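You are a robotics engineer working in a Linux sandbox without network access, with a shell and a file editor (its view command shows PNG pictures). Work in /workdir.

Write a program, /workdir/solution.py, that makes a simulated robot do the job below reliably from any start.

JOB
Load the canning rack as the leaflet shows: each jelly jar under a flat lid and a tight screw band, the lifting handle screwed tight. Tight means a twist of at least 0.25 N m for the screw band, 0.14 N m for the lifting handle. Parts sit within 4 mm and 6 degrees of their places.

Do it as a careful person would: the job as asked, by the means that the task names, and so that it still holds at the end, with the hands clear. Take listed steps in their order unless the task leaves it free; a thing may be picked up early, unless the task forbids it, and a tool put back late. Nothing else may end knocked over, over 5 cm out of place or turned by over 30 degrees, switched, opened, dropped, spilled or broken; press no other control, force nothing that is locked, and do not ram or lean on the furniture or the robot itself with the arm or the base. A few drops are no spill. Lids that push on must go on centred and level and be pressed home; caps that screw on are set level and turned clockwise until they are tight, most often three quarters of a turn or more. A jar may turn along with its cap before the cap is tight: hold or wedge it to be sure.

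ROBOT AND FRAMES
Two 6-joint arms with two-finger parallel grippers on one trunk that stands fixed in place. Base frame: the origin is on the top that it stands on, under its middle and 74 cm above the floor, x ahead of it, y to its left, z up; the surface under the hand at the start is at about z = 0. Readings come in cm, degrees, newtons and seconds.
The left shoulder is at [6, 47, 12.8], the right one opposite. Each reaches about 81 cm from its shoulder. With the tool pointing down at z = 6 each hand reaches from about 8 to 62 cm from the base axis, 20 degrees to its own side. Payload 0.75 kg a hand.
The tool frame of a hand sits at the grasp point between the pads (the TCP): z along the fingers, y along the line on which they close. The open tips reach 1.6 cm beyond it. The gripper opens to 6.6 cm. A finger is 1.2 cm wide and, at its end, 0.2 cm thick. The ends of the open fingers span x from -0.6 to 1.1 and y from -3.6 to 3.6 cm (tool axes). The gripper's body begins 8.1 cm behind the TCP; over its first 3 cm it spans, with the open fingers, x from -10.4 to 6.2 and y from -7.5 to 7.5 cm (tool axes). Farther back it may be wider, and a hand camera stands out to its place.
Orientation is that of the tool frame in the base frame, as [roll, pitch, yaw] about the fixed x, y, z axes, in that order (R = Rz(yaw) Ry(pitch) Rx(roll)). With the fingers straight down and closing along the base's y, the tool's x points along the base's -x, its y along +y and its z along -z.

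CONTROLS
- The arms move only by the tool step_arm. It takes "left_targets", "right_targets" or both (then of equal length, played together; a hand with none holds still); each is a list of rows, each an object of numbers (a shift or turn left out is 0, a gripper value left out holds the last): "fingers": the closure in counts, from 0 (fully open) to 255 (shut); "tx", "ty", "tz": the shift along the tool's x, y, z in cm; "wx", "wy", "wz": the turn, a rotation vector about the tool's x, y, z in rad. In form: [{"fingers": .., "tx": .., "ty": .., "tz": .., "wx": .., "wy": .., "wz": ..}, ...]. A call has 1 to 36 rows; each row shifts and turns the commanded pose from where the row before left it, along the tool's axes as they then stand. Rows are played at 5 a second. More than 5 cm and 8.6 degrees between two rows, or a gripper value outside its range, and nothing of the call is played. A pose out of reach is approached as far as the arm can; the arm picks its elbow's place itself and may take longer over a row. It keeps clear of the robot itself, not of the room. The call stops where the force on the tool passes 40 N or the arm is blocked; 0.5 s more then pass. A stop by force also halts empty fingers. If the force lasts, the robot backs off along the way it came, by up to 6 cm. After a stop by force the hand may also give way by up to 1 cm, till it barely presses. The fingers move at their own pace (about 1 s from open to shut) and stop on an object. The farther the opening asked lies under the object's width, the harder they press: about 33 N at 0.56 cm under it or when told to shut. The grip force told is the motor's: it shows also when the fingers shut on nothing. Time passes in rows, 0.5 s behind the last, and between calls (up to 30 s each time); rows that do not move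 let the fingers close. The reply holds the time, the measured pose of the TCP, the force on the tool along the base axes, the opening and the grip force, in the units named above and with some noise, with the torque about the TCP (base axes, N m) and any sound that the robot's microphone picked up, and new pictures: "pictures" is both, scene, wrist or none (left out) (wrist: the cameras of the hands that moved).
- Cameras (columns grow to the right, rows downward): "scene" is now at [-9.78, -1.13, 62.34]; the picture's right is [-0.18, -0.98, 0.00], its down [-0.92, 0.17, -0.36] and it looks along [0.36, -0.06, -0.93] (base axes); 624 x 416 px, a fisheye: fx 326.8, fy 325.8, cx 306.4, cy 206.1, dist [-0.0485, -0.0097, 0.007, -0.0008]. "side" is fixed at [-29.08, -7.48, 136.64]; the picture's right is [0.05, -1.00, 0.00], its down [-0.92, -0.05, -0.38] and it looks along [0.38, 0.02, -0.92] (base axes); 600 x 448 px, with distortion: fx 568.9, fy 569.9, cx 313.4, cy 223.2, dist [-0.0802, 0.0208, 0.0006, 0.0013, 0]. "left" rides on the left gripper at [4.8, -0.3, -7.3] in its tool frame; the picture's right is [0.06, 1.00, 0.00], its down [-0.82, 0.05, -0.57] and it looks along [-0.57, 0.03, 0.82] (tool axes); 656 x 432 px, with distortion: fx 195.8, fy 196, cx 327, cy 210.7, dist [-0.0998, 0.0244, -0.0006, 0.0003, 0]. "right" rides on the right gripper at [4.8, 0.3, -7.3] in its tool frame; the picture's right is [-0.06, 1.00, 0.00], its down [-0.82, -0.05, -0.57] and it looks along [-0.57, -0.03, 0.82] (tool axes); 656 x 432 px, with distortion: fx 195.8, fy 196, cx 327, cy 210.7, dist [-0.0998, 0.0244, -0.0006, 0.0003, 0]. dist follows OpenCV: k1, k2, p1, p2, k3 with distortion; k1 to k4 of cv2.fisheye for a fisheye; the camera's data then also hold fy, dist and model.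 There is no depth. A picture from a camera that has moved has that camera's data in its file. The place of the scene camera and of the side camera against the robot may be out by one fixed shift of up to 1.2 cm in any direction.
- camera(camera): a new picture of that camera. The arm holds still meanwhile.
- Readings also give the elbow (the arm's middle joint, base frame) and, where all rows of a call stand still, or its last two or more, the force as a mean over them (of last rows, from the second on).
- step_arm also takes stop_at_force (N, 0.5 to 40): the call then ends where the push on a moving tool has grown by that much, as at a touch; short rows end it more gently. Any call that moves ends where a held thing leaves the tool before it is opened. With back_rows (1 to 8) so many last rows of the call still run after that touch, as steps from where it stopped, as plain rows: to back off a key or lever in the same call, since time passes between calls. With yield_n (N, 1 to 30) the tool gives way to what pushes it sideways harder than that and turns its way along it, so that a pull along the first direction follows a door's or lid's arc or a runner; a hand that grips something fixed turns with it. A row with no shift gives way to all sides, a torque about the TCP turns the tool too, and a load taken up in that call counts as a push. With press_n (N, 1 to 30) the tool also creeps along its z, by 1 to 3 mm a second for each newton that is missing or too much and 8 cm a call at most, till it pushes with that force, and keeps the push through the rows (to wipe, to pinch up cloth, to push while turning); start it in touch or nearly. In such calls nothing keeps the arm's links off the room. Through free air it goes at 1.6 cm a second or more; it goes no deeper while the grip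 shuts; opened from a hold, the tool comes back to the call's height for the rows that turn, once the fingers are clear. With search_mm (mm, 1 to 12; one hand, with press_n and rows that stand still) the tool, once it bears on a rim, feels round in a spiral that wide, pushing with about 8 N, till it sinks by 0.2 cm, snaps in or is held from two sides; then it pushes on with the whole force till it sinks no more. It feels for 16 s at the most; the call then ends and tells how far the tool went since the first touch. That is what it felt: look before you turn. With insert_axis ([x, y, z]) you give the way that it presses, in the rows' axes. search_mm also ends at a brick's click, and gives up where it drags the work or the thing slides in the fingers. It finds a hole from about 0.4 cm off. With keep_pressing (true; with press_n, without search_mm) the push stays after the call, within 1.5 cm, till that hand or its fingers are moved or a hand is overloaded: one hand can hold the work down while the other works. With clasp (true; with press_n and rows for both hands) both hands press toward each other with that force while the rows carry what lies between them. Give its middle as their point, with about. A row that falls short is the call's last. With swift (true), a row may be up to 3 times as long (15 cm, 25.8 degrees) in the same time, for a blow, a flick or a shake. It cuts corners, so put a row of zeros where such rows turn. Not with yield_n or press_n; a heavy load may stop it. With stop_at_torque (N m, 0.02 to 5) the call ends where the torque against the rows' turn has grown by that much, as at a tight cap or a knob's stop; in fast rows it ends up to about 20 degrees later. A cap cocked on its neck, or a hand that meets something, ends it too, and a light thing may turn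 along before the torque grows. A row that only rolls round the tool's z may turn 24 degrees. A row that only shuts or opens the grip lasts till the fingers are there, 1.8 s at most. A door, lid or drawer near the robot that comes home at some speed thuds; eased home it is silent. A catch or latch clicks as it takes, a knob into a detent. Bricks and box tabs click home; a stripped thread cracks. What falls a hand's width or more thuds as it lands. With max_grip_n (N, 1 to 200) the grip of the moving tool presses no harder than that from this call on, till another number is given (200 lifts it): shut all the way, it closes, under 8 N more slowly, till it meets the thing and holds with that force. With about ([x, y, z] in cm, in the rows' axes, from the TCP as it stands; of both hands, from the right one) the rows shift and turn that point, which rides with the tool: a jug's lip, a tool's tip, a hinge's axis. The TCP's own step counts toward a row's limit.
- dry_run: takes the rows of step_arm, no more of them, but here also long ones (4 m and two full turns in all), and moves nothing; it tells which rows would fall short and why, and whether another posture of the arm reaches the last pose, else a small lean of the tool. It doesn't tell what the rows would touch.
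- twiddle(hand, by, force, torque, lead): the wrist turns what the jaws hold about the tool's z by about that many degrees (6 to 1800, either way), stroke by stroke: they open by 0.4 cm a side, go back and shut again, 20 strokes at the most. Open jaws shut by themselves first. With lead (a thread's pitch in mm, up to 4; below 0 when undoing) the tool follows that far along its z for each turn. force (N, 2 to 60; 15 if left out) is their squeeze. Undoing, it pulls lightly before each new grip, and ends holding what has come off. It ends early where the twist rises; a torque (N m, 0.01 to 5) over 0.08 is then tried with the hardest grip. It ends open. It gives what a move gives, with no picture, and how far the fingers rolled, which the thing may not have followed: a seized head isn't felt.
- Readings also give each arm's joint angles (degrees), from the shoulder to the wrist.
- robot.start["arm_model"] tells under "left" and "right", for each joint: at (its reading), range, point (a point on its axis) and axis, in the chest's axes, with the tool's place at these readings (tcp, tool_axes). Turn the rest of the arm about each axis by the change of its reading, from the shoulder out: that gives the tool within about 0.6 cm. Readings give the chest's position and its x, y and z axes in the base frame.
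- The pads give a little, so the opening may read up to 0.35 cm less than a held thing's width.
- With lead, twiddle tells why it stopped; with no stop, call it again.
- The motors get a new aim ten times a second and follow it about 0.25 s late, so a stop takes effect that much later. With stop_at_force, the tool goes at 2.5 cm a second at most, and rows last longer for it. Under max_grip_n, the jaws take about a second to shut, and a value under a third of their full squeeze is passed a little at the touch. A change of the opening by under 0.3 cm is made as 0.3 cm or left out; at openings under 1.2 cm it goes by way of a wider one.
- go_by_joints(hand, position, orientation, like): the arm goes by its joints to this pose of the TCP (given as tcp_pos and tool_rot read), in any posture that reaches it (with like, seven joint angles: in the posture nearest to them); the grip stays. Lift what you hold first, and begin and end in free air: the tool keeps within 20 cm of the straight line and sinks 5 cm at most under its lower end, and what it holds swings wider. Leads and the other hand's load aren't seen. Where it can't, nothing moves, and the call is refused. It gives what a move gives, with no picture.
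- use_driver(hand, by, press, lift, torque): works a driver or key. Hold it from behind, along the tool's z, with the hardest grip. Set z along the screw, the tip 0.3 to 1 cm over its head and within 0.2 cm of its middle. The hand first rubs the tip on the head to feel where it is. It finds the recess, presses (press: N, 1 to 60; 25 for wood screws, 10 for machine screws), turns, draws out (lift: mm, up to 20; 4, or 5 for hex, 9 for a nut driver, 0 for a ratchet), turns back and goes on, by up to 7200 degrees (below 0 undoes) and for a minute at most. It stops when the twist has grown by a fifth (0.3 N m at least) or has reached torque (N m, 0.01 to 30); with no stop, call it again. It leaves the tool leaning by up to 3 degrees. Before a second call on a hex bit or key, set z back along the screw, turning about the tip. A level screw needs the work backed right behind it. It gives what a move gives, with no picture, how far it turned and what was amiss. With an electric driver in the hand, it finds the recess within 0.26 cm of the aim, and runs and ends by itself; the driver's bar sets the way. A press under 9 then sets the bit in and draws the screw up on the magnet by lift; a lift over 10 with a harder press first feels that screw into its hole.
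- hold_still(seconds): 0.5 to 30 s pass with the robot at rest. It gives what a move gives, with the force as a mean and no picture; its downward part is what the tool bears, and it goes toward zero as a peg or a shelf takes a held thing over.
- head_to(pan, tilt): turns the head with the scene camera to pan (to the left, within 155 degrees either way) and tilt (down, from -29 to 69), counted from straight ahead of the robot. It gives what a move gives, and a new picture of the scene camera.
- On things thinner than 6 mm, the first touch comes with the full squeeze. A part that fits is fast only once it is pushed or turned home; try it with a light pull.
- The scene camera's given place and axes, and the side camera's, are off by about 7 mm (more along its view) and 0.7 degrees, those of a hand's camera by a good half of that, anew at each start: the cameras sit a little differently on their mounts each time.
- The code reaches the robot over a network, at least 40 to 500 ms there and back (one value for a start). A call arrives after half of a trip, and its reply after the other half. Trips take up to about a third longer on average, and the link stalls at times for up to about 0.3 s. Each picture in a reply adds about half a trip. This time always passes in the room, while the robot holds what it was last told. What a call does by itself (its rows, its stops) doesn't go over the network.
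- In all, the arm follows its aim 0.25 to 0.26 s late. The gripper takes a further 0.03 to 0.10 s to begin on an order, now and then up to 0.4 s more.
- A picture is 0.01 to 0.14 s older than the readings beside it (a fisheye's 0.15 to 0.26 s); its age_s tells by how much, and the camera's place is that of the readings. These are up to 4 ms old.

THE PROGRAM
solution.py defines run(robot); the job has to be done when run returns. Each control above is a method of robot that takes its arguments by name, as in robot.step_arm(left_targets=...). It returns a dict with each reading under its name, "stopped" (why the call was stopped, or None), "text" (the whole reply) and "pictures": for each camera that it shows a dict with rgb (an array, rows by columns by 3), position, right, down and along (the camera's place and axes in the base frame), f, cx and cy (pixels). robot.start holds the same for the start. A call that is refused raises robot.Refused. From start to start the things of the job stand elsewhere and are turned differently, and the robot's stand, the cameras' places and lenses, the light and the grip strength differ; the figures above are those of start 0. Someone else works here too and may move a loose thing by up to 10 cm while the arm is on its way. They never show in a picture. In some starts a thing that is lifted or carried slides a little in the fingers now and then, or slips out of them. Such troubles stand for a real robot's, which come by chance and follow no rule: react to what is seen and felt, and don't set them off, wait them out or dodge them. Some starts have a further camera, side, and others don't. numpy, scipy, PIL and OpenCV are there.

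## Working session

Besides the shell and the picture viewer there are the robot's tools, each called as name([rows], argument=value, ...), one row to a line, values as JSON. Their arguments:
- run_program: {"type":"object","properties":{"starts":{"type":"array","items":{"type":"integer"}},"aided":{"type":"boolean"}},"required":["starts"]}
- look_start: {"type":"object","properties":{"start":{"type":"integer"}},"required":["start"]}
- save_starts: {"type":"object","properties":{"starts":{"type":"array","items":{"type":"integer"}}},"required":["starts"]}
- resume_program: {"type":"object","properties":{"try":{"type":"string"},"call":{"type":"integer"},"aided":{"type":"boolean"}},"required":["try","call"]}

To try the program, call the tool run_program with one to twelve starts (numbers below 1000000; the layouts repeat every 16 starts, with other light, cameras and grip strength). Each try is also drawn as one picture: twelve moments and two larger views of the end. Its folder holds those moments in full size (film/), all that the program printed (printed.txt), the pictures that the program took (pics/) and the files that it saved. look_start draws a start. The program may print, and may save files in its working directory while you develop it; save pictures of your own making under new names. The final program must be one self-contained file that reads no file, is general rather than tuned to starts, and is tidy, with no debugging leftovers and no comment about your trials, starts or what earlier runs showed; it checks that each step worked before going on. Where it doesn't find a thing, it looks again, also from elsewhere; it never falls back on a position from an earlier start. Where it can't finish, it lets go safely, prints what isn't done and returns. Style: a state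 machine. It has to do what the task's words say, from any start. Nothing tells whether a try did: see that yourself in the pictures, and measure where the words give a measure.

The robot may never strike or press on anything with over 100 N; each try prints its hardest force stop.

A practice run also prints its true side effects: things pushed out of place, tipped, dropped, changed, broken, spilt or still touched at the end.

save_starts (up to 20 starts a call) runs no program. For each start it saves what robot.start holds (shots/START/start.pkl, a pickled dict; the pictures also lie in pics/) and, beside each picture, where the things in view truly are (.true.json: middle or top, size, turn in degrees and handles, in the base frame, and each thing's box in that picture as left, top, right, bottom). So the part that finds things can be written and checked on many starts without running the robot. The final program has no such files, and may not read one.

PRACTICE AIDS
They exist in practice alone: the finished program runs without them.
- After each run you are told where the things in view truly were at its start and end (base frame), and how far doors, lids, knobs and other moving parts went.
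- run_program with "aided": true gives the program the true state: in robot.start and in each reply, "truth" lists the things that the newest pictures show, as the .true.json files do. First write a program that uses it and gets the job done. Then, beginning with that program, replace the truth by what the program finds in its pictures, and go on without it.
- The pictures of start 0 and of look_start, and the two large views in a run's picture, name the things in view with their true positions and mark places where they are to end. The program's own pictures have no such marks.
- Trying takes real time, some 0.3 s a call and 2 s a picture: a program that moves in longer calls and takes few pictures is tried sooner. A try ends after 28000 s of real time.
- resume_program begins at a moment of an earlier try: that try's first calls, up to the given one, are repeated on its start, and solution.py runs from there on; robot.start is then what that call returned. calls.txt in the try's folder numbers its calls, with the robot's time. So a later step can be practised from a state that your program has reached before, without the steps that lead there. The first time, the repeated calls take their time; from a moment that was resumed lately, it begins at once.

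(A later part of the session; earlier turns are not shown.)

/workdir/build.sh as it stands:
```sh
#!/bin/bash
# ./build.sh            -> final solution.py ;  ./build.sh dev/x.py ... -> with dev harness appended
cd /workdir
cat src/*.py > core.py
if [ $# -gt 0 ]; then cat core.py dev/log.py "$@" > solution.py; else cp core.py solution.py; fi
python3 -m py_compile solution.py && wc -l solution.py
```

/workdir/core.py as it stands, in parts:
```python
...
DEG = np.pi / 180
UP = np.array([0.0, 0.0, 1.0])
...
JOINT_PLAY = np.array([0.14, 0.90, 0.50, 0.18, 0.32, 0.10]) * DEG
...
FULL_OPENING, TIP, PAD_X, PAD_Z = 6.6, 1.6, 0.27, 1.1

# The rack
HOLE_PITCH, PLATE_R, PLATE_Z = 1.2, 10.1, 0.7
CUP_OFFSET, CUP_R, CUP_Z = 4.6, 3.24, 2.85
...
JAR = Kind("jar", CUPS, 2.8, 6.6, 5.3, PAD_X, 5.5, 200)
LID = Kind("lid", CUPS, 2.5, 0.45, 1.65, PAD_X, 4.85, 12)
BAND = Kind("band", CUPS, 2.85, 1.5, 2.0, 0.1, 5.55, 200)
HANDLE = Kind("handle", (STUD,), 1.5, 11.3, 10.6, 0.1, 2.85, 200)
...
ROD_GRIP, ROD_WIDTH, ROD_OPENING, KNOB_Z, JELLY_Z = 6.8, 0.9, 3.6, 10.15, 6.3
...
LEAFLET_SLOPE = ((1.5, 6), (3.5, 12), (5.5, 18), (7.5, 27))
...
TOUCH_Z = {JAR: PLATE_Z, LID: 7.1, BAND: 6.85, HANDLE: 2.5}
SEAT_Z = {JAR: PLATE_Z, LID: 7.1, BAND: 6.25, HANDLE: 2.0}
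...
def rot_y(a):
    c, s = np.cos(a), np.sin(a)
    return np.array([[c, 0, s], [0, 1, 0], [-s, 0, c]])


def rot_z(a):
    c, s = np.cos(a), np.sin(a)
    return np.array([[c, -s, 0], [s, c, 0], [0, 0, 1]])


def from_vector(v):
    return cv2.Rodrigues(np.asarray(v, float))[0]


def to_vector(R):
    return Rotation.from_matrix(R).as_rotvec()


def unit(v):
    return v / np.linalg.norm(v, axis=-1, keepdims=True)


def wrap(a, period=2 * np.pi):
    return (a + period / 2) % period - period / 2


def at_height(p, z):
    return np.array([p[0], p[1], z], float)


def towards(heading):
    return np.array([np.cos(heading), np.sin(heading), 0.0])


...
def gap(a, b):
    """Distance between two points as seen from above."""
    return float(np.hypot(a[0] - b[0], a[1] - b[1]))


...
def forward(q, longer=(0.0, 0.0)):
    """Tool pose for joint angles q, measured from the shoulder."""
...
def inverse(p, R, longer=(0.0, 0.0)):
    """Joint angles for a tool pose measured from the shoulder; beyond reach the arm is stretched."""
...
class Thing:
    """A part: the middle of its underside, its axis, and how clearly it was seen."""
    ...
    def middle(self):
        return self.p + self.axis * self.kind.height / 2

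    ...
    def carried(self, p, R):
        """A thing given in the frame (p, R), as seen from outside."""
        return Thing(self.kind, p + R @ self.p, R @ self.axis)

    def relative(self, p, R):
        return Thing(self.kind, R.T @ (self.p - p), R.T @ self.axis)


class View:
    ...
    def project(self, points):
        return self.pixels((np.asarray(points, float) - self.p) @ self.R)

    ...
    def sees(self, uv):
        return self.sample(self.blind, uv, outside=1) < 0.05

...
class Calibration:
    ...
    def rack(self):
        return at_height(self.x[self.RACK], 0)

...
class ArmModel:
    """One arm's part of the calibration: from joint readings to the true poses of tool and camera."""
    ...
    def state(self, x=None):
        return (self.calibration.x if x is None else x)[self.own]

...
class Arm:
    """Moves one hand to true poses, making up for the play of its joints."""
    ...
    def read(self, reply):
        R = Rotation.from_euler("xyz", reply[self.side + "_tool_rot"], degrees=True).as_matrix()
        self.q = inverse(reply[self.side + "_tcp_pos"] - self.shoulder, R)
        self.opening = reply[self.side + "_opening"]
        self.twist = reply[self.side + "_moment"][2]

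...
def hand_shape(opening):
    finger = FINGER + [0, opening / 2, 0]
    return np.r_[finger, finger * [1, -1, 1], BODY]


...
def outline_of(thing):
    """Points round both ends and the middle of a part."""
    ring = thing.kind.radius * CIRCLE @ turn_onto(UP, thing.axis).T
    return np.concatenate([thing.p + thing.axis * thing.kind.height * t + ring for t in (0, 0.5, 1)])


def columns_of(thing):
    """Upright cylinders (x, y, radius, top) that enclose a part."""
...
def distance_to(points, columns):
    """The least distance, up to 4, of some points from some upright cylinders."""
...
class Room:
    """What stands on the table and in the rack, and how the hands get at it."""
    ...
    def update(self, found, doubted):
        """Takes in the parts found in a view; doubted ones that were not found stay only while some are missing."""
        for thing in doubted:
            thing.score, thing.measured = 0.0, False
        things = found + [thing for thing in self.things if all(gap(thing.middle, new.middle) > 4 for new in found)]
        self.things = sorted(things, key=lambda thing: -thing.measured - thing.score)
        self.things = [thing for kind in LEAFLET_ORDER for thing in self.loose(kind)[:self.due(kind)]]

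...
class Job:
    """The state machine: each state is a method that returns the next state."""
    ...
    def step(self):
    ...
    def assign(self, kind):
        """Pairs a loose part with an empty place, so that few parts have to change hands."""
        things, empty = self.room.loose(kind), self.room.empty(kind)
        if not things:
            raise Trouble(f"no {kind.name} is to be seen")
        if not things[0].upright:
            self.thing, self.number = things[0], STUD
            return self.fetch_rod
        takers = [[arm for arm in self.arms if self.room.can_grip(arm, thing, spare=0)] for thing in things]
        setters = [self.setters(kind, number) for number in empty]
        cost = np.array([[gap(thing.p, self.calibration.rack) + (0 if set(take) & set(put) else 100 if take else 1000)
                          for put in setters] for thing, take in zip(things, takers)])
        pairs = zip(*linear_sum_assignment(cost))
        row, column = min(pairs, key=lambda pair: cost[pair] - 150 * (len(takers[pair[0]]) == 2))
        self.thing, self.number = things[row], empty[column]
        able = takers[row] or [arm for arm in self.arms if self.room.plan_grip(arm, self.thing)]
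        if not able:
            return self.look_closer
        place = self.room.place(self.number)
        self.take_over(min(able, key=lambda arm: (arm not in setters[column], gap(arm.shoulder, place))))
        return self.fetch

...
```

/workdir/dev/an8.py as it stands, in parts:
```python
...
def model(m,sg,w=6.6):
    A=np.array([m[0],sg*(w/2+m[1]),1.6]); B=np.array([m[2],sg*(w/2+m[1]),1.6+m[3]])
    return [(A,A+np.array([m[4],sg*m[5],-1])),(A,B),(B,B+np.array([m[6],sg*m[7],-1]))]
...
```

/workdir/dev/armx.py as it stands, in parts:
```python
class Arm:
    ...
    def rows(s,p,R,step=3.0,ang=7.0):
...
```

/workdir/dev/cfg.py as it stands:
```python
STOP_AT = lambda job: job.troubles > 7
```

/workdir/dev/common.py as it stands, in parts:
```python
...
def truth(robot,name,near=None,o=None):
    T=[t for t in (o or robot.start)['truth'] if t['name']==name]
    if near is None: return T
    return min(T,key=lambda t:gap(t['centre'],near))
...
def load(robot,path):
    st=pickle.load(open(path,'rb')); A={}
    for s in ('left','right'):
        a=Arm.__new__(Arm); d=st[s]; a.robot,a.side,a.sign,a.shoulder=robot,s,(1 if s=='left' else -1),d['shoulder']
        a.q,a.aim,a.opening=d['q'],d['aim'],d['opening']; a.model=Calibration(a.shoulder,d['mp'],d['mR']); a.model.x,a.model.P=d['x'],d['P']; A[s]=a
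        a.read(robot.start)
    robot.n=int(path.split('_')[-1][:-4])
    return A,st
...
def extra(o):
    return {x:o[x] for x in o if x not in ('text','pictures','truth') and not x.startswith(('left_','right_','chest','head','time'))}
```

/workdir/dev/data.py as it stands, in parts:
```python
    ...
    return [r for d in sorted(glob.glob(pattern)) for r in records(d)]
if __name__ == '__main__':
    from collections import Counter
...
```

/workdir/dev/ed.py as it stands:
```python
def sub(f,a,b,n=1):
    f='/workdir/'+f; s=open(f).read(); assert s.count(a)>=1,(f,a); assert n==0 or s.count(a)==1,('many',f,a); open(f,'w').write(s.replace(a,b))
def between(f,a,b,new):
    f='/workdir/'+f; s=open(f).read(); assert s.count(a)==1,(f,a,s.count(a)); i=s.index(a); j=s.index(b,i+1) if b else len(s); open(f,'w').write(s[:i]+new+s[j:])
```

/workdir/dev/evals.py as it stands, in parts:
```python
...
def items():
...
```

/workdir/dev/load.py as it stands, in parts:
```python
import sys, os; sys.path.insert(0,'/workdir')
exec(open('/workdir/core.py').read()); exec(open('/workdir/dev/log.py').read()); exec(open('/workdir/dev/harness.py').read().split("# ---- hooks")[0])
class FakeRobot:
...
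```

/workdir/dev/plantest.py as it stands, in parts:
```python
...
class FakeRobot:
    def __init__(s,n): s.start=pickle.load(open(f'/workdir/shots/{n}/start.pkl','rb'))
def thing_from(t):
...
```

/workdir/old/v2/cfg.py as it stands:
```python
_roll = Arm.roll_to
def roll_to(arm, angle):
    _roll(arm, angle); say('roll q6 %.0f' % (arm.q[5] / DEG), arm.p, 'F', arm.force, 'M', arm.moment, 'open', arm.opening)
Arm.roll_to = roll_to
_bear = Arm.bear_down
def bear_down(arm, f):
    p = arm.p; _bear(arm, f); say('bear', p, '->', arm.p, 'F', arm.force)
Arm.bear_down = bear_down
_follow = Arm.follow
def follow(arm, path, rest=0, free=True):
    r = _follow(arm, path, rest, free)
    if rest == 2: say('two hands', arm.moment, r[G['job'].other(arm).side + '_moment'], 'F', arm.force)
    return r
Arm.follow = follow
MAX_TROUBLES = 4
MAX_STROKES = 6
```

```bash
cd /workdir && python3 - <<'EOF'
import pickle, numpy as np
np.set_printoptions(precision=2,suppress=True,linewidth=200)
t=pickle.load(open('shots/5/truth.pkl','rb')); print(type(t)); 
for x in (t if isinstance(t,list) else t.items()): print(x)
st=pickle.load(open('shots/5/start.pkl','rb')); print({k:v for k,v in st.items() if k not in('pictures','text')})
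EOF
cat dev/layouts.py | head -30
```

```text
<class 'list'>
{'name': 'canning rack', 'centre': [26.2, 10.5, 1.7], 'size': [20.2, 20.2, 3.4], 'yaw': 95.0, 'tilt': 0, 'foot_top_z': [0.0, 3.4], 'box': [279, -41, 440, 139]}
{'name': 'homemade jelly jar', 'centre': [-1.4, 22.3, 3.3], 'size': [5.6, 5.6, 6.6], 'yaw': 111.0, 'tilt': 0, 'foot_top_z': [0.0, 6.6]}
{'name': 'flat lid', 'centre': [26.0, -7.1, 1.7], 'size': [5.0, 5.0, 0.5], 'yaw': -90.0, 'tilt': 0, 'foot_top_z': [1.5, 1.9], 'box': [198, 24, 242, 75]}
{'name': 'homemade jelly jar', 'centre': [13.9, 29.5, 3.3], 'size': [5.6, 5.6, 6.6], 'yaw': 13.0, 'tilt': 0, 'foot_top_z': [0.0, 6.6], 'box': [526, -59, 572, -37]}
{'name': 'flat lid', 'centre': [25.9, -15.1, 1.7], 'size': [5.0, 5.0, 0.5], 'yaw': -90.0, 'tilt': 0, 'foot_top_z': [1.5, 1.9], 'box': [134, 20, 180, 74]}
{'name': 'homemade jelly jar', 'centre': [19.4, 46.4, 3.3], 'size': [5.6, 5.6, 6.6], 'yaw': -68.0, 'tilt': 0, 'foot_top_z': [0.0, 6.6], 'box': [638, -165, 902, 31]}
{'name': 'flat lid', 'centre': [25.8, -23.1, 1.7], 'size': [5.0, 5.0, 0.5], 'yaw': -90.0, 'tilt': 0, 'foot_top_z': [1.5, 1.9], 'box': [52, 6, 117, 71]}
{'name': 'homemade jelly jar', 'centre': [29.2, 30.1, 3.3], 'size': [5.6, 5.6, 6.6], 'yaw': -105.0, 'tilt': 0, 'foot_top_z': [0.0, 6.6], 'box': [465, 69, 545, 122]}
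{'name': 'flat lid', 'centre': [25.8, -31.1, 1.7], 'size': [5.0, 5.0, 0.5], 'yaw': -90.0, 'tilt': 0, 'foot_top_z': [1.5, 1.9], 'box': [-81, -33, 43, 61]}
{'name': 'screw band', 'centre': [7.6, -9.5, 0.7], 'size': [5.7, 5.7, 1.5], 'yaw': 103.0, 'tilt': 0, 'foot_top_z': [0.0, 1.5]}
{'name': 'screw band', 'centre': [45.8, -14.7, 0.7], 'size': [5.7, 5.7, 1.5], 'yaw': -177.0, 'tilt': 0, 'foot_top_z': [0.0, 1.5], 'box': [187, 172, 219, 191]}
{'name': 'screw band', 'centre': [7.7, -31.8, 0.7], 'size': [5.7, 5.7, 1.5], 'yaw': -153.0, 'tilt': 0, 'foot_top_z': [0.0, 1.5]}
{'name': 'screw band', 'centre': [17.1, -34.4, 0.7], 'size': [5.7, 5.7, 1.5], 'yaw': -86.0, 'tilt': 0, 'foot_top_z': [0.0, 1.5], 'box': [-255, -178, -133, -109]}
{'name': 'lifting handle', 'centre': [26.6, 50.7, 1.5], 'size': [3.0, 3.0, 11.3], 'yaw': 71.0, 'tilt': 90, 'foot_top_z': [0.0, 3.0], 'box': [598, 19, 753, 110]}
{'name': 'leaflet', 'centre': [53.3, 13.2, 13.3], 'size': [42.0, 19.3, 26.5], 'yaw': -81.0, 'tilt': 0, 'foot_top_z': [0.0, 26.5], 'box': [196, 170, 553, 421]}
{'name': 'lid board', 'centre': [25.9, -19.1, 0.7], 'size': [30.0, 5.6, 1.4], 'yaw': -90.0, 'tilt': 0, 'foot_top_z': [0.0, 1.5], 'box': [-77, -32, 254, 77]}
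{'stopped': None, 'time': 0.0, 'left_tcp_pos': [34.93, 6.11, 23.65], 'left_tool_rot': [179.3, -0.4, 179.9], 'left_force': [0.0, -0.2, 1.5], 'left_moment': [0.02, -0.01, -0.04], 'left_opening': 6.6, 'left_gripper_force': 0.1, 'left_joint angles': [54.7, 34.5, 0.0, 37.1, 0.0, 109.2, 54.6], 'left_elbow': [18.59, 29.1, 34.21], 'right_tcp_pos': [39.61, -47.07, 23.58], 'right_tool_rot': [179.8, -0.6, -179.9], 'right_force': [-0.3, 0.1, 0.2], 'right_moment': [0.01, 0.01, 0.03], 'right_opening': 6.6, 'right_gripper_force': 0.1, 'right_joint angles': [-0.2, -4.0, 0.0, 93.3, 0.2, 91.4, -0.3], 'right_elbow': [9.81, -47.01, 43.11], 'chest position': [0.02, 0.01, 12.8], 'chest axes': [[1.0, 0.0, 0.0], [0.0, 1.0, 0.0], [0.0, 0.0, 1.0]], 'head pan, tilt': [12.2, 68.8], 'arm_model': {'left': {'at': [54.75, 34.5, 0.0, 37.09, -0.04, 109.24, 54.63], 'range': [[-175.0, 175.0], [-104.0, 70.0], [0.0, 0.0], [2.0, 178.0], [-175.0, 175.0], [-105.0, 126.0], [-175.0, 175.0]], 'point': [[6.0, 47.0, -4.8], [6.0, 47.0, 0.0], [6.0, 47.0, 0.0], [18.64, 29.12, 21.35], [29.59, 13.62, 27.67], [35.07, 5.87, 30.83], [34.99, 6.0, 20.35]], 'axis': [[0.0, 0.0, -1.0], [0.8166, 0.5772, 0.0], [0.0, 0.0, 0.0], [0.8166, 0.5772, 0.0], [-0.5477, 0.7748, -0.3158], [0.8165, 0.5774, 0.0007], [0.0079, -0.0123, 0.9999]], 'slides': [False, False, False, False, False, False, False], 'tcp': [34.92, 6.12, 10.85], 'tool_axes': [[-1.0, 0.0009, 0.0071], [0.001, 0.9999, 0.0123], [-0.0071, 0.0123, -0.9999]]}, 'right': {'at': [-0.16, -4.04, 0.0, 93.28, 0.17, 91.39, -0.3], 'range': [[-175.0, 175.0], [-104.0, 70.0], [0.0, 0.0], [2.0, 178.0], [-175.0, 175.0], [-105.0, 126.0], [-175.0, 175.0]], 'point': [[6.0, -47.0, -4.8], [6.0, -47.0, 0.0], [6.0, -47.0, 0.0], [9.82, -47.01, 30.35], [29.82, -47.07, 30.62], [39.82, -47.1, 30.75], [39.71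, -47.06, 20.27]], 'axis': [[0.0, 0.0, 1.0], [0.0028, 1.0, 0.0], [0.0, 0.0, 0.0], [0.0028, 1.0, 0.0], [0.9999, -0.0028, 0.0133], [0.0028, 1.0, 0.003], [-0.0109, 0.003, -0.9999]], 'slides': [False, False, False, False, False, False, False], 'tcp': [39.61, -47.04, 10.78], 'tool_axes': [[-0.9999, -0.0017, 0.0101], [-0.0017, 1.0, 0.003], [-0.0101, 0.003, -0.9999]]}}}
import sys,pickle; sys.path.insert(0,'/workdir/dev')
from views import *
ims=[]
for s in range(16):
    T=pickle.load(open(f'/workdir/shots/{s}/truth.pkl','rb'))
    k=3.2; im=np.full((270,450,3),235,np.uint8)
    P=lambda p:(int(225-p[1]*k),int(230-p[0]*k))
    for sh in ((6,47),(6,-47)):
        cv2.circle(im,P(sh),int(9*k),(60,60,60),-1); cv2.circle(im,P(sh),int(55*k),(150,150,150),1)
    cv2.circle(im,P((-3,0)),int(6*k),(60,60,60),-1)
    for t in T:
        c=np.array(t['centre'][:2]); a=t['yaw']*DEG; u=np.array([np.cos(a),np.sin(a)]); n=np.array([-u[1],u[0]])
        nm=t['name']
        if nm=='canning rack':
            cv2.circle(im,P(c),int(10.1*k),(120,120,120),1)
            for i in (-1,1):
                for j in (-1,1): cv2.circle(im,P(c+4.6*(i*u+j*n)),int(3.1*k),(120,120,120),1)
        elif 'jar' in nm: cv2.circle(im,P(c),int(2.8*k),(120,0,120),-1)
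        elif nm=='flat lid': cv2.circle(im,P(c),int(2.5*k),(255,0,0),2)
        elif nm=='screw band': cv2.circle(im,P(c),int(2.85*k),(0,170,220),2)
        elif 'handle' in nm: cv2.line(im,P(c-u*5.6),P(c+u*5.6),(0,0,255),2); cv2.circle(im,P(c+u*4.5),5,(0,0,0),-1)
        else:
            w,h=t['size'][0]/2,t['size'][1]/2
            cv2.polylines(im,[np.array([P(c+u*i*w+n*j*h) for i,j in((-1,-1),(1,-1),(1,1),(-1,1))])],True,(0,120,0),1)
    cv2.putText(im,str(s),(5,20),0,0.7,(0,0,0),2); cv2.rectangle(im,(0,0),(449,269),(0,0,0),1); ims.append(im)
tile(ims,'pics/layouts.png',4)
```

View /workdir/pics/layouts.png

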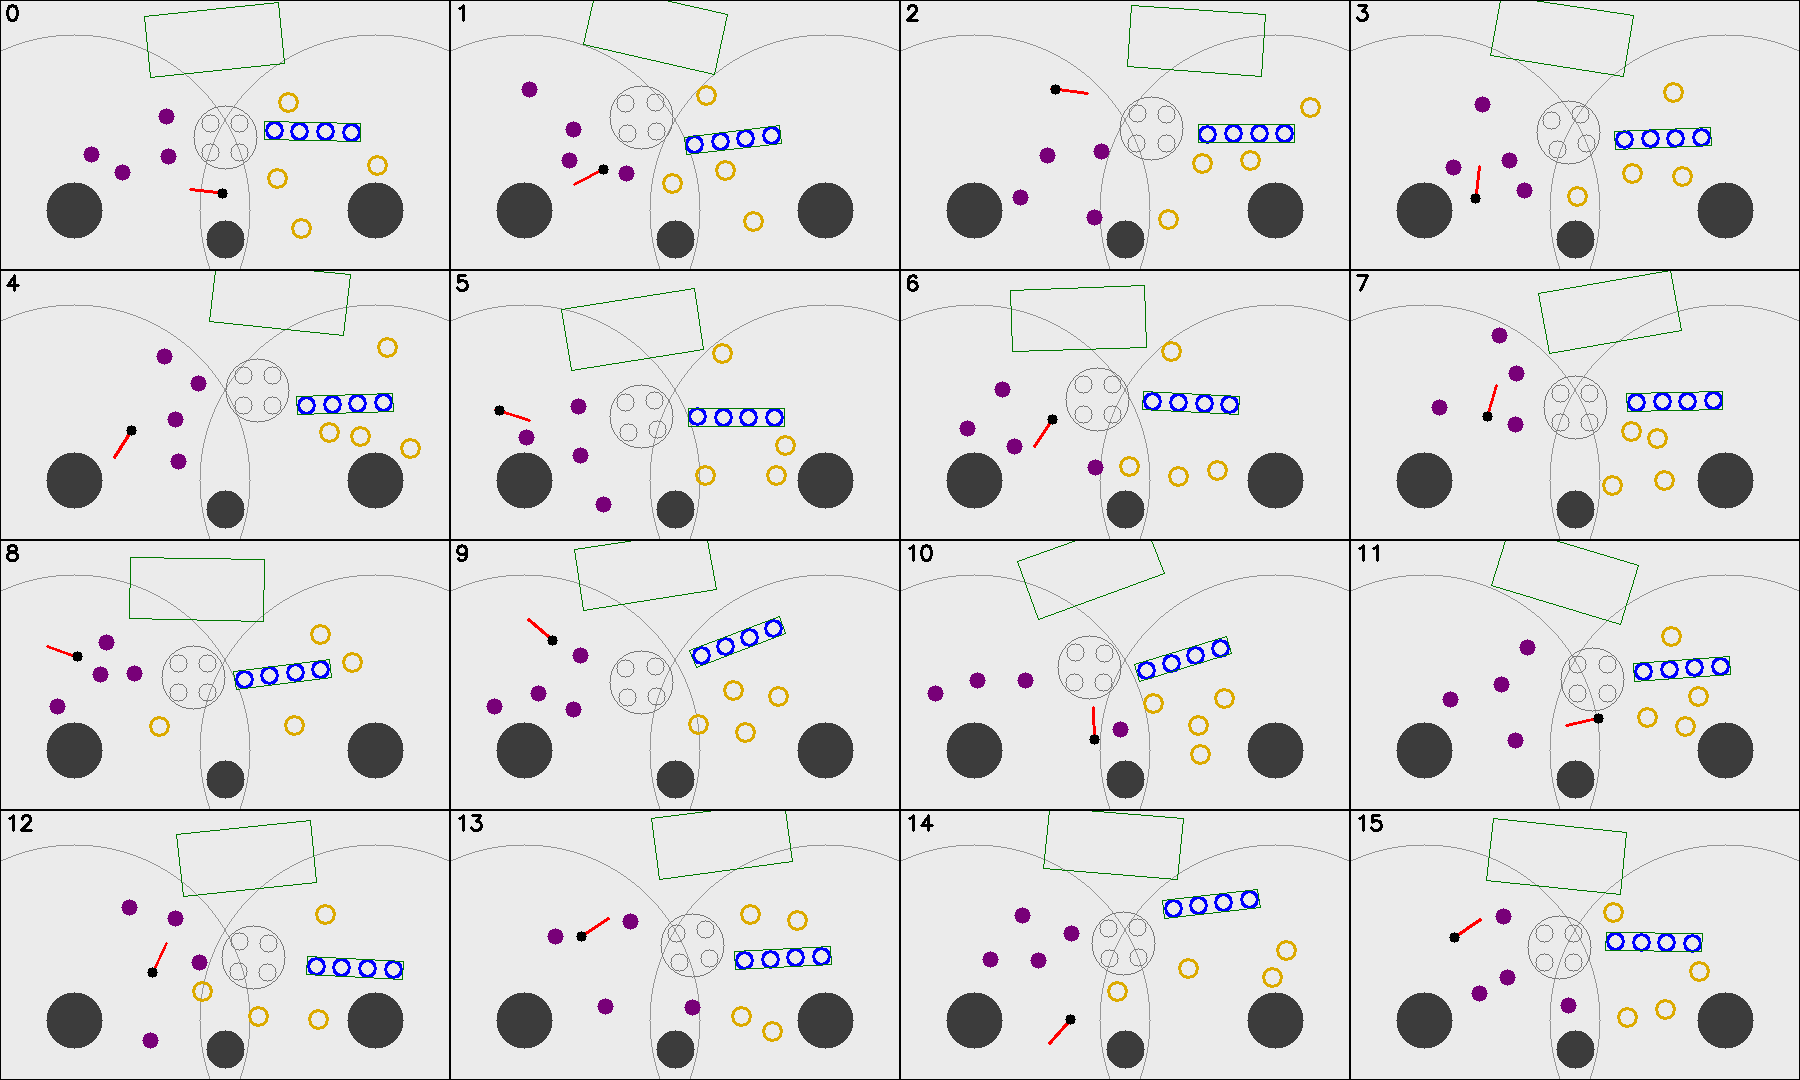

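```bash
cd /workdir && cat > dev/fake.py <<'EOF'
# kinematic stand-in: python3 dev/fake.py seed0 seed1 [move_p] [slip_p] [-v]
import sys, pickle, time, traceback, io, contextlib
exec(open('/workdir/core.py').read())
np.set_printoptions(precision=2, suppress=True, linewidth=200)
NAMES = {'homemade jelly jar': JAR, 'flat lid': LID, 'screw band': BAND, 'lifting handle': HANDLE}
LOW, HIGH = np.array([-175, -104, 2, -175, -105, -175]) * DEG, np.array([175, 70, 178, 175, 126, 175]) * DEG
class FA:
    pass
class Fake:
    class Refused(Exception): pass
    def __init__(s, seed, move_p, slip_p):
        s.rng = np.random.default_rng(seed); n = seed % 16; s.move_p, s.slip_p = move_p, slip_p
        s.start = pickle.load(open(f'/workdir/shots/{n}/start.pkl', 'rb')); s.T = pickle.load(open(f'/workdir/shots/{n}/truth.pkl', 'rb'))
        s.things, s.scenery, s.notes, s.calls, s.rows = [], [], [], 0, 0
        for t in s.T:
            c = np.array(t['centre']); a = t['yaw'] * DEG; u = towards(a); nn = towards(a + np.pi / 2)
            if t['name'] in NAMES:
                k = NAMES[t['name']]; s.things.append(Thing(k, c - u * k.height / 2, u) if t['tilt'] > 45 else Thing(k, at_height(c, t['foot_top_z'][0]))); s.things[-1].turned = 0
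            if t['name'] == 'canning rack': s.rack, s.turn = at_height(c, 0), wrap(a, np.pi / 2)
            if t['name'] == 'leaflet':
                nn *= np.sign(nn[0]); s.scenery += [(*(c + u * k + nn * (-9.65 + d))[:2], 1.8, h) for k in np.arange(-21, 22, 2) for d, h in LEAFLET_SLOPE]
            if t['name'] == 'lid board': s.scenery += [(*(c + u * k)[:2], 3.1, 0.7) for k in np.arange(-13, 14, 2)]
        s.arms = {}
        for side in ('left', 'right'):
            a = s.arms[side] = FA(); a.side = side; a.shoulder = np.array(s.start['chest position']) + s.start['arm_model'][side]['point'][1]
            a.p = np.array(s.start[side + '_tcp_pos']) - a.shoulder; a.R = Rotation.from_euler('xyz', s.start[side + '_tool_rot'], degrees=True).as_matrix()
            a.q = inverse(a.p, a.R); a.opening, a.held, a.twist = 6.6, None, 0
        s.cups = [s.rack + rot_z(s.turn + k * np.pi / 2) @ [CUP_OFFSET, CUP_OFFSET, 0] for k in range(4)]
    def note(s, *a):
        m = ' '.join(map(str, a)); print('   FAKE', s.calls, m); s.notes.append(m)
    def pose(s, a): p, R = forward(a.q); return p + a.shoulder, R
    def racked(s, t): return gap(t.p, s.rack) < 9
    def support(s, t):
        if not s.racked(t) or not t.upright: return 0.0
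        z = TOUCH_Z[t.kind]; return z + (SEAT_Z[t.kind] - z) * min(t.turned / s.need(t), 1)
    def need(s, t): return (450 if t.kind is BAND else 1440) * DEG
    def columns(s, skip=()):
        c = Room.MAST + [(*x[:2], x[2] - 1.2, x[3]) for x in s.scenery] + [(*s.rack[:2], PLATE_R, PLATE_Z)] + [(*c[:2], 3.4, CUP_Z) for c in s.cups] + [(*a.shoulder[:2], *z) for a in s.arms.values() for z in ((10, 2), (7.5, 20))]
        for t in s.things:
            if t not in skip and (t.upright or t.kind is not HANDLE): c = c + columns_of(t)
            elif t not in skip: c = c + [(*(t.p + t.axis * k)[:2], r, t.p[2] + r) for k, r in [(0.3, 1.4), (10.2, 1.5)] + [(k, .45) for k in range(1, 10)]]
        return np.array(c)
    def collide(s, a):
        p, R = s.pose(a); shape = p + hand_shape(round(a.opening, 1)) @ R.T
        near = [t for t in s.things if gap(t.middle, p) < 2.5 or t is a.held]
        d = distance_to(shape, s.columns(near))
        if d < -0.15 or shape[:, 2].min() < -0.1: s.hits.append(('hand', a.side, round(min(d, shape[:, 2].min()), 2), p.round(1)))
        if a.held and not s.racked(a.held):
            d = distance_to(outline_of(a.held), s.columns([a.held]))
            if d < -0.15: s.hits.append(('load', a.side, round(d, 2), p.round(1)))
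        b = [b for b in s.arms.values() if b is not a][0]; pb, Rb = s.pose(b)
        if gap(p, pb) < 35 and cKDTree(pb + hand_shape(round(b.opening, 1)) @ Rb.T).query(shape)[0].min() < 0.3: s.hits.append(('arms', p.round(1)))
    def fingers(s, a, counts):
        want = 6.6 * (1 - counts / 255); p, R = s.pose(a)
        if want > a.opening:
            a.opening = want
            if a.held: s.drop(a)
            return
        a.opening = want
        for t in s.things:
            l = t.relative(p, R); k = (np.array([PAD_X, 0, PAD_Z]) - l.p) @ l.axis; off = l.p + k * l.axis - [PAD_X, 0, PAD_Z]
            if -0.3 < k < t.kind.height + 0.3 and abs(off[0]) < 0.8 and abs(off[1]) < 0.7 and abs(off[2]) < 0.8:
                w = ROD_WIDTH if t.kind is HANDLE and 1 < k < 9 else t.kind.width
                if t.kind is LID and any(o.kind is BAND and gap(o.p, t.p) < 1 for o in s.things): continue
                if w > a.opening: a.opening, a.held, a.rel = w, t, Thing(t.kind, l.p - [0, off[1] * (not s.racked(t)), 0], l.axis)
        if a.held: a.slip = s.rng.integers(2, 14) if s.rng.random() < s.slip_p and not s.racked(a.held) else -1
    def drop(s, a):
        t, a.held = a.held, None; fall = t.p[2] - s.support(t)
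        if not t.upright or (fall > 0.7 and t.kind is HANDLE):
            t.axis = towards(s.rng.uniform(0, 6.3)) if t.upright else unit(t.axis * [1, 1, 0]); t.p = at_height(t.p, 1.5)
        else: t.axis, t.p = UP, at_height(t.p, s.support(t))
        if fall > 0.7: s.note('dropped', t.kind.name, 'by %.1f' % fall)
    def disturb(s):
        loose = [t for t in s.things if not s.racked(t) and all(a.held is not t for a in s.arms.values())]
        if not loose: return
        t = loose[s.rng.integers(len(loose))] if s.rng.random() < 0.5 or JOB.thing is None else min(loose, key=lambda t: gap(t.middle, JOB.thing.middle))
        for _ in range(30):
            n = Thing(t.kind, at_height(t.p + towards(s.rng.uniform(0, 6.3)) * s.rng.uniform(4, 10), 0 if t.upright else 1.5), t.axis); o = outline_of(n)
            if distance_to(o, s.columns([t])) > 0.5 and distance_to(o * [1, 1, 0], s.columns([t])) > 0.7 and o[:, 0].min() > -6 and np.abs(o[:, 1]).max() < 64 and min(gap(n.middle, a.shoulder) for a in s.arms.values()) < 56 and all(np.linalg.norm(s.pose(a)[0] - x.middle) > 10 for a in s.arms.values() for x in (n, t)):
                print('   FAKE moved', t.kind.name, t.p, n.p); t.p = n.p; return
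    def step_arm(s, left_targets=None, right_targets=None, pictures=None, max_grip_n=None):
        a = s.arms['left' if left_targets else 'right']; rows = left_targets or right_targets; s.calls += 1; s.rows += len(rows); s.hits = []; extra = {}
        assert len(rows) <= 36
        if len(rows) > 8 and s.rng.random() < s.move_p: s.disturb()
        for r in rows:
            if 'fingers' in r:
                if r is rows[0]: s.fingers(a, r['fingers'])
                continue
            t, w = np.array([r.get(k, 0) for k in ('tx', 'ty', 'tz')]), np.array([r.get(k, 0) for k in ('wx', 'wy', 'wz')])
            if np.linalg.norm(t) > 5 or np.linalg.norm(w) > (24 if np.abs(w[:2]).max() < 1e-5 and np.abs(t).max() < 1e-4 else 8.6) * DEG: raise s.Refused(f'row too long {t} {w}')
            a.p, a.R = a.p + a.R @ t, a.R @ from_vector(w); aim = inverse(a.p, a.R)
            if np.any(aim < LOW) or np.any(aim > HIGH) or np.abs(aim - a.q).max() > 60 * DEG:
                s.note('OUT OF REACH', a.side, aim / DEG, a.q / DEG); extra[a.side + ' hand out of reach'] = 1; a.p, a.R = forward(a.q); break
            R0 = s.pose(a)[1]; a.q = np.clip(a.q, aim - JOINT_PLAY, aim + JOINT_PLAY); p, R = s.pose(a); h = a.held
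            if h:
                both = all(b.held for b in s.arms.values()); spin = -to_vector(R @ R0.T)[2]
                seated = s.racked(h) and h.kind in (BAND, HANDLE) and h.p[2] < TOUCH_Z[h.kind] + 0.1
                if seated:
                    limit = s.need(h) + (30 * DEG if both or h.kind is HANDLE else -10 * DEG); h.turned = max(h.turned, min(h.turned + spin, limit))
                    a.twist = 0.05 + max(h.turned - s.need(h), 0) / DEG * 0.05
                    for b in s.arms.values(): b.twist = b.twist if b is a else -0.7 * a.twist * both
                n = a.rel.carried(p, R); low = s.support(h) - n.p[2] if n.upright else 0
                if low > 0: a.q = inverse(p + low * UP - a.shoulder, R); n.p[2] += low
                if both or (seated and low > -0.3): h.p[2] = s.support(h)
                else: h.p, h.axis = n.p, n.axis
                a.slip -= 1
                if a.slip == 0 and not s.racked(h) and distance_to(outline_of(h) * [1, 1, 0], s.columns([h])) > 0.5: s.drop(a); a.opening = 0
            else: a.twist = 0
            s.collide(a)
        if s.hits: s.note('HIT', JOB.state.__name__, len(s.hits), min(s.hits, key=lambda h: h[2] if len(h) > 2 else -9))
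        return dict(s.reply([a.side] if pictures else []), **extra)
    def reply(s, cams):
        out = dict(stopped=None, pictures={c: s.start['pictures'][c] for c in cams})
        for side, a in s.arms.items():
            p, R = s.pose(a); out.update({side + '_tcp_pos': p, side + '_tool_rot': Rotation.from_matrix(R).as_euler('xyz', degrees=True), side + '_opening': a.opening, side + '_moment': [0, 0, a.twist]})
        return out
    def head_to(s, pan, tilt):
        r = s.reply([]); s.calls += 1; R = rot_z(pan * DEG) @ rot_y((90 + tilt) * DEG) @ rot_z(-np.pi / 2)
        r['pictures']['scene'] = dict(s.start['pictures']['scene'], right=R[:, 0], down=R[:, 1], along=R[:, 2]); return r
def find_rack(view): return W.rack + np.r_[W.rng.normal(0, 0.7, 2), 0]
def find_scenery(view, rack): return W.scenery
def copy_of(t, noise=0.0, **k):
    n = Thing(t.kind, t.p + np.r_[W.rng.normal(0, noise, 2), 0], t.axis); n.score = 0.9; vars(n).update(k); return n
def find_things(view, centre, half):
    return [copy_of(t, 0.7 if view.fisheye else 0.1) for t in W.things if np.all(np.abs(t.middle[:2] - centre[:2]) < half) and view.sees(view.project([t.middle]))[0] and all(a.held is not t for a in W.arms.values())]
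def measure(view, thing, free_height=False, spread=1.0):
    T = [t for t in W.things if t.kind is thing.kind and gap(t.middle, thing.middle) < spread * 1.2 and view.sees(view.project(outline_of(t))).mean() > 0.4]
    return copy_of(T[0], 0.04, measured=True) if T else None
def locate(view, thing): return measure(view, thing, spread=2)
def measure_held(view, load, p, R):
    T = [t for t in W.things if t.kind is load.kind and np.linalg.norm(t.middle - load.carried(p, R).middle) < 2]
    return Thing(load.kind, T[0].relative(p, R).p * [1, 0, 1], unit(T[0].relative(p, R).axis * [1, 0, 1])) if T else load
def check_rack(arm, view): arm.model.calibration.x[38:] = [*W.rack[:2], W.turn]; return True
Arm.check_rack = check_rack; ArmModel.add_fingers = lambda *a: True
def attempt(seed, move_p, slip_p, verbose):
    global W, JOB
    W = Fake(seed, move_p, slip_p); JOB = Job(W); out = io.StringIO(); count = Counter(); t0 = time.process_time(); slow = 0
    with contextlib.redirect_stdout(sys.stdout if verbose else out):
        try:
            while JOB.state:
                name = JOB.state.__name__; count[name] += 1; t1 = time.process_time()
                if name not in ('choose', 'deliver'): print(W.calls, name, JOB.arm and JOB.arm.side, JOB.thing and (JOB.thing.kind.name, JOB.thing.p), JOB.number)
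                JOB.step()
        except Exception: W.notes.append(traceback.format_exc()); print(W.notes[-1])
    ok = all(W.racked(t) and abs(t.p[2] - SEAT_Z[t.kind]) < 0.1 and min(gap(t.p, c) for c in W.cups + [W.rack]) < 0.4 for t in W.things)
    msgs = [l for l in out.getvalue().split('\n') if l and not l[0].isdigit() and not l.startswith(('   FAKE', 'The rack'))]
    print(seed, 'L%d' % (seed % 16), 'OK' if ok else 'FAILED', 'calls', W.calls, 'rows', W.rows, 'cpu %.0f' % (time.process_time() - t0), {k: count[k] for k in ('relay', 'survey', 'search', 'recover', 'look_closer')}, flush=True)
    for m, c in Counter(W.notes + msgs).most_common(6): print('      ', c, m[-400:])
if __name__ == '__main__':
    a = [x for x in sys.argv[1:] if x != '-v'] + [0, 0]
    for seed in range(int(a[0]), int(a[1])): attempt(seed, float(a[2]), float(a[3]), '-v' in sys.argv)
EOF
export OMP_NUM_THREADS=1 OPENBLAS_NUM_THREADS=1; time python3 dev/fake.py 4 5 -v 2>&1 | tail -80
```

```text
0 survey None None None
3 calibrate None None None
20 survey left None None
22 fetch left ('jar', array([36.21,  9.64,  0.  ])) 2
35 relay left ('jar', array([36.21,  9.64,  0.  ])) 2
46 fetch right ('jar', array([17.,  1.,  0.])) 3
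58 put_in_rack right ('jar', array([17.,  1.,  0.])) 3
74 inspect right ('jar', array([17.,  1.,  0.])) 3
78 fetch left ('jar', array([25.29, 15.45,  0.  ])) 0
90 relay left ('jar', array([25.29, 15.45,  0.  ])) 0
101 fetch right ('jar', array([17.,  1.,  0.])) 2
114 put_in_rack right ('jar', array([17.,  1.,  0.])) 2
131 inspect right ('jar', array([17.,  1.,  0.])) 2
135 fetch left ('jar', array([44.66, 18.94,  0.  ])) 1
147 relay left ('jar', array([44.66, 18.94,  0.  ])) 1
158 fetch right ('jar', array([17.,  1.,  0.])) 1
170 put_in_rack right ('jar', array([17.,  1.,  0.])) 1
186 inspect right ('jar', array([17.,  1.,  0.])) 1
189 fetch left ('jar', array([11.95, 14.54,  0.  ])) 0
201 relay left ('jar', array([11.95, 14.54,  0.  ])) 0
213 fetch right ('jar', array([18.,  5.,  0.])) 0
225 put_in_rack right ('jar', array([18.,  5.,  0.])) 0
241 inspect right ('jar', array([18.,  5.,  0.])) 0
243 fetch right ('lid', array([ 30.2, -26. ,   1.5])) 0
251 put_in_rack right ('lid', array([ 30.2, -26. ,   1.5])) 0
261 inspect right ('lid', array([ 30.2, -26. ,   1.5])) 0
264 fetch right ('lid', array([ 29.9, -33.5,   1.5])) 1
273 put_in_rack right ('lid', array([ 29.9, -33.5,   1.5])) 1
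283 inspect right ('lid', array([ 29.9, -33.5,   1.5])) 1
286 fetch right ('lid', array([ 30.2 , -41.46,   1.5 ])) 2
294 put_in_rack right ('lid', array([ 30.2 , -41.46,   1.5 ])) 2
304 inspect right ('lid', array([ 30.2 , -41.46,   1.5 ])) 2
307 fetch right ('lid', array([ 30.51, -49.38,   1.5 ])) 3
315 put_in_rack right ('lid', array([ 30.51, -49.38,   1.5 ])) 3
325 inspect right ('lid', array([ 30.51, -49.38,   1.5 ])) 3
328 fetch right ('band', array([ 21.09, -32.54,   0.  ])) 1
337 put_in_rack right ('band', array([ 21.09, -32.54,   0.  ])) 1
346 screw_band right ('band', array([ 21.09, -32.54,   0.  ])) 1
368 inspect right ('band', array([ 21.09, -32.54,   0.  ])) 1
371 fetch right ('band', array([ 19.82, -42.15,   0.  ])) 0
381 relay right ('band', array([ 19.82, -42.15,   0.  ])) 0
391 fetch right ('band', array([ 14., -20.,   0.])) 3
401 put_in_rack right ('band', array([ 14., -20.,   0.])) 3
410 screw_band right ('band', array([ 14., -20.,   0.])) 3
432 inspect right ('band', array([ 14., -20.,   0.])) 3
435 fetch right ('band', array([ 47.7 , -50.74,   0.  ])) 2
445 put_in_rack right ('band', array([ 47.7 , -50.74,   0.  ])) 2
455 screw_band right ('band', array([ 47.7 , -50.74,   0.  ])) 2
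477 inspect right ('band', array([ 47.7 , -50.74,   0.  ])) 2
480 fetch right ('band', array([ 15.94, -57.99,   0.  ])) 0
490 put_in_rack right ('band', array([ 15.94, -57.99,   0.  ])) 0
499 screw_band right ('band', array([ 15.94, -57.99,   0.  ])) 0
521 inspect right ('band', array([ 15.94, -57.99,   0.  ])) 0
524 tighten_band right ('band', array([ 38.82, -15.04,   6.26])) 0
564 inspect right ('band', array([ 38.82, -15.04,   6.26])) 0
566 tighten_band right ('band', array([ 38.82, -15.04,   6.26])) 1
606 inspect right ('band', array([ 38.82, -15.04,   6.26])) 1
608 tighten_band right ('band', array([ 38.82, -15.04,   6.26])) 2
648 inspect right ('band', array([ 38.82, -15.04,   6.26])) 2
650 tighten_band right ('band', array([ 38.82, -15.04,   6.26])) 3
692 inspect right ('band', array([ 38.82, -15.04,   6.26])) 3
694 fetch_rod right ('handle', array([13.23, 34.48,  1.5 ])) 4
708 stand_handle left ('handle', array([13.23, 34.48,  1.5 ])) 4
726 fetch right ('handle', array([17.,  2.,  0.])) 4
738 put_in_rack right ('handle', array([17.,  2.,  0.])) 4
749 screw_handle right ('handle', array([17.,  2.,  0.])) 4
884 inspect right ('handle', array([17.,  2.,  0.])) 4
887 finish right ('handle', array([17.,  2.,  0.])) 4
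The rack is loaded.
4 L4 OK calls 888 rows 4354 cpu 13 {'relay': 5, 'survey': 2, 'search': 0, 'recover': 0, 'look_closer': 0}
real	0m13.635s
user	0m13.533s
sys	0m0.084s
```

```bash
cd /workdir && export OMP_NUM_THREADS=1 OPENBLAS_NUM_THREADS=1; (python3 dev/fake.py 0 8 > /tmp/f0.txt 2>&1 & python3 dev/fake.py 8 16 > /tmp/f1.txt 2>&1; wait); cat /tmp/f0.txt /tmp/f1.txt | cut -c1-220
```

```text
0 L0 OK calls 843 rows 4516 cpu 14 {'relay': 3, 'survey': 2, 'search': 0, 'recover': 0, 'look_closer': 0}
1 L1 OK calls 889 rows 4473 cpu 14 {'relay': 6, 'survey': 2, 'search': 0, 'recover': 0, 'look_closer': 0}
2 L2 OK calls 845 rows 4289 cpu 13 {'relay': 3, 'survey': 2, 'search': 0, 'recover': 0, 'look_closer': 0}
3 L3 OK calls 850 rows 4418 cpu 13 {'relay': 4, 'survey': 2, 'search': 0, 'recover': 0, 'look_closer': 0}
4 L4 OK calls 888 rows 4354 cpu 14 {'relay': 5, 'survey': 2, 'search': 0, 'recover': 0, 'look_closer': 0}
5 L5 OK calls 892 rows 4582 cpu 15 {'relay': 6, 'survey': 2, 'search': 0, 'recover': 0, 'look_closer': 0}
6 L6 OK calls 870 rows 4544 cpu 14 {'relay': 5, 'survey': 2, 'search': 0, 'recover': 0, 'look_closer': 0}
       1 HIT tighten_band 1 ('arms', array([26.7, 12.7,  8.4]))
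7 L7 OK calls 840 rows 4522 cpu 13 {'relay': 3, 'survey': 2, 'search': 0, 'recover': 0, 'look_closer': 0}
8 L8 OK calls 891 rows 4574 cpu 14 {'relay': 6, 'survey': 2, 'search': 0, 'recover': 0, 'look_closer': 0}
9 L9 OK calls 896 rows 4541 cpu 14 {'relay': 6, 'survey': 2, 'search': 0, 'recover': 0, 'look_closer': 0}
10 L10 OK calls 929 rows 4752 cpu 15 {'relay': 8, 'survey': 2, 'search': 0, 'recover': 0, 'look_closer': 0}
11 L11 OK calls 820 rows 4227 cpu 13 {'relay': 2, 'survey': 2, 'search': 0, 'recover': 0, 'look_closer': 0}
12 L12 OK calls 841 rows 4324 cpu 13 {'relay': 3, 'survey': 2, 'search': 0, 'recover': 0, 'look_closer': 0}
13 L13 OK calls 801 rows 4210 cpu 12 {'relay': 1, 'survey': 2, 'search': 0, 'recover': 0, 'look_closer': 0}
14 L14 OK calls 834 rows 4373 cpu 13 {'relay': 3, 'survey': 2, 'search': 0, 'recover': 0, 'look_closer': 0}
15 L15 OK calls 855 rows 4455 cpu 13 {'relay': 4, 'survey': 2, 'search': 0, 'recover': 0, 'look_closer': 0}
```

```bash
cd /workdir
mkdir -p old/v3 && cp src/*.py old/v3/; ./build.sh dev/harness.py dev/cfg.py; export OMP_NUM_THREADS=1 OPENBLAS_NUM_THREADS=1; nohup nice -n 19 python3 dev/fake.py 16 112 0.08 0.06 > /tmp/mc1.txt 2>&1 &
```

```text
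2026 solution.py
```

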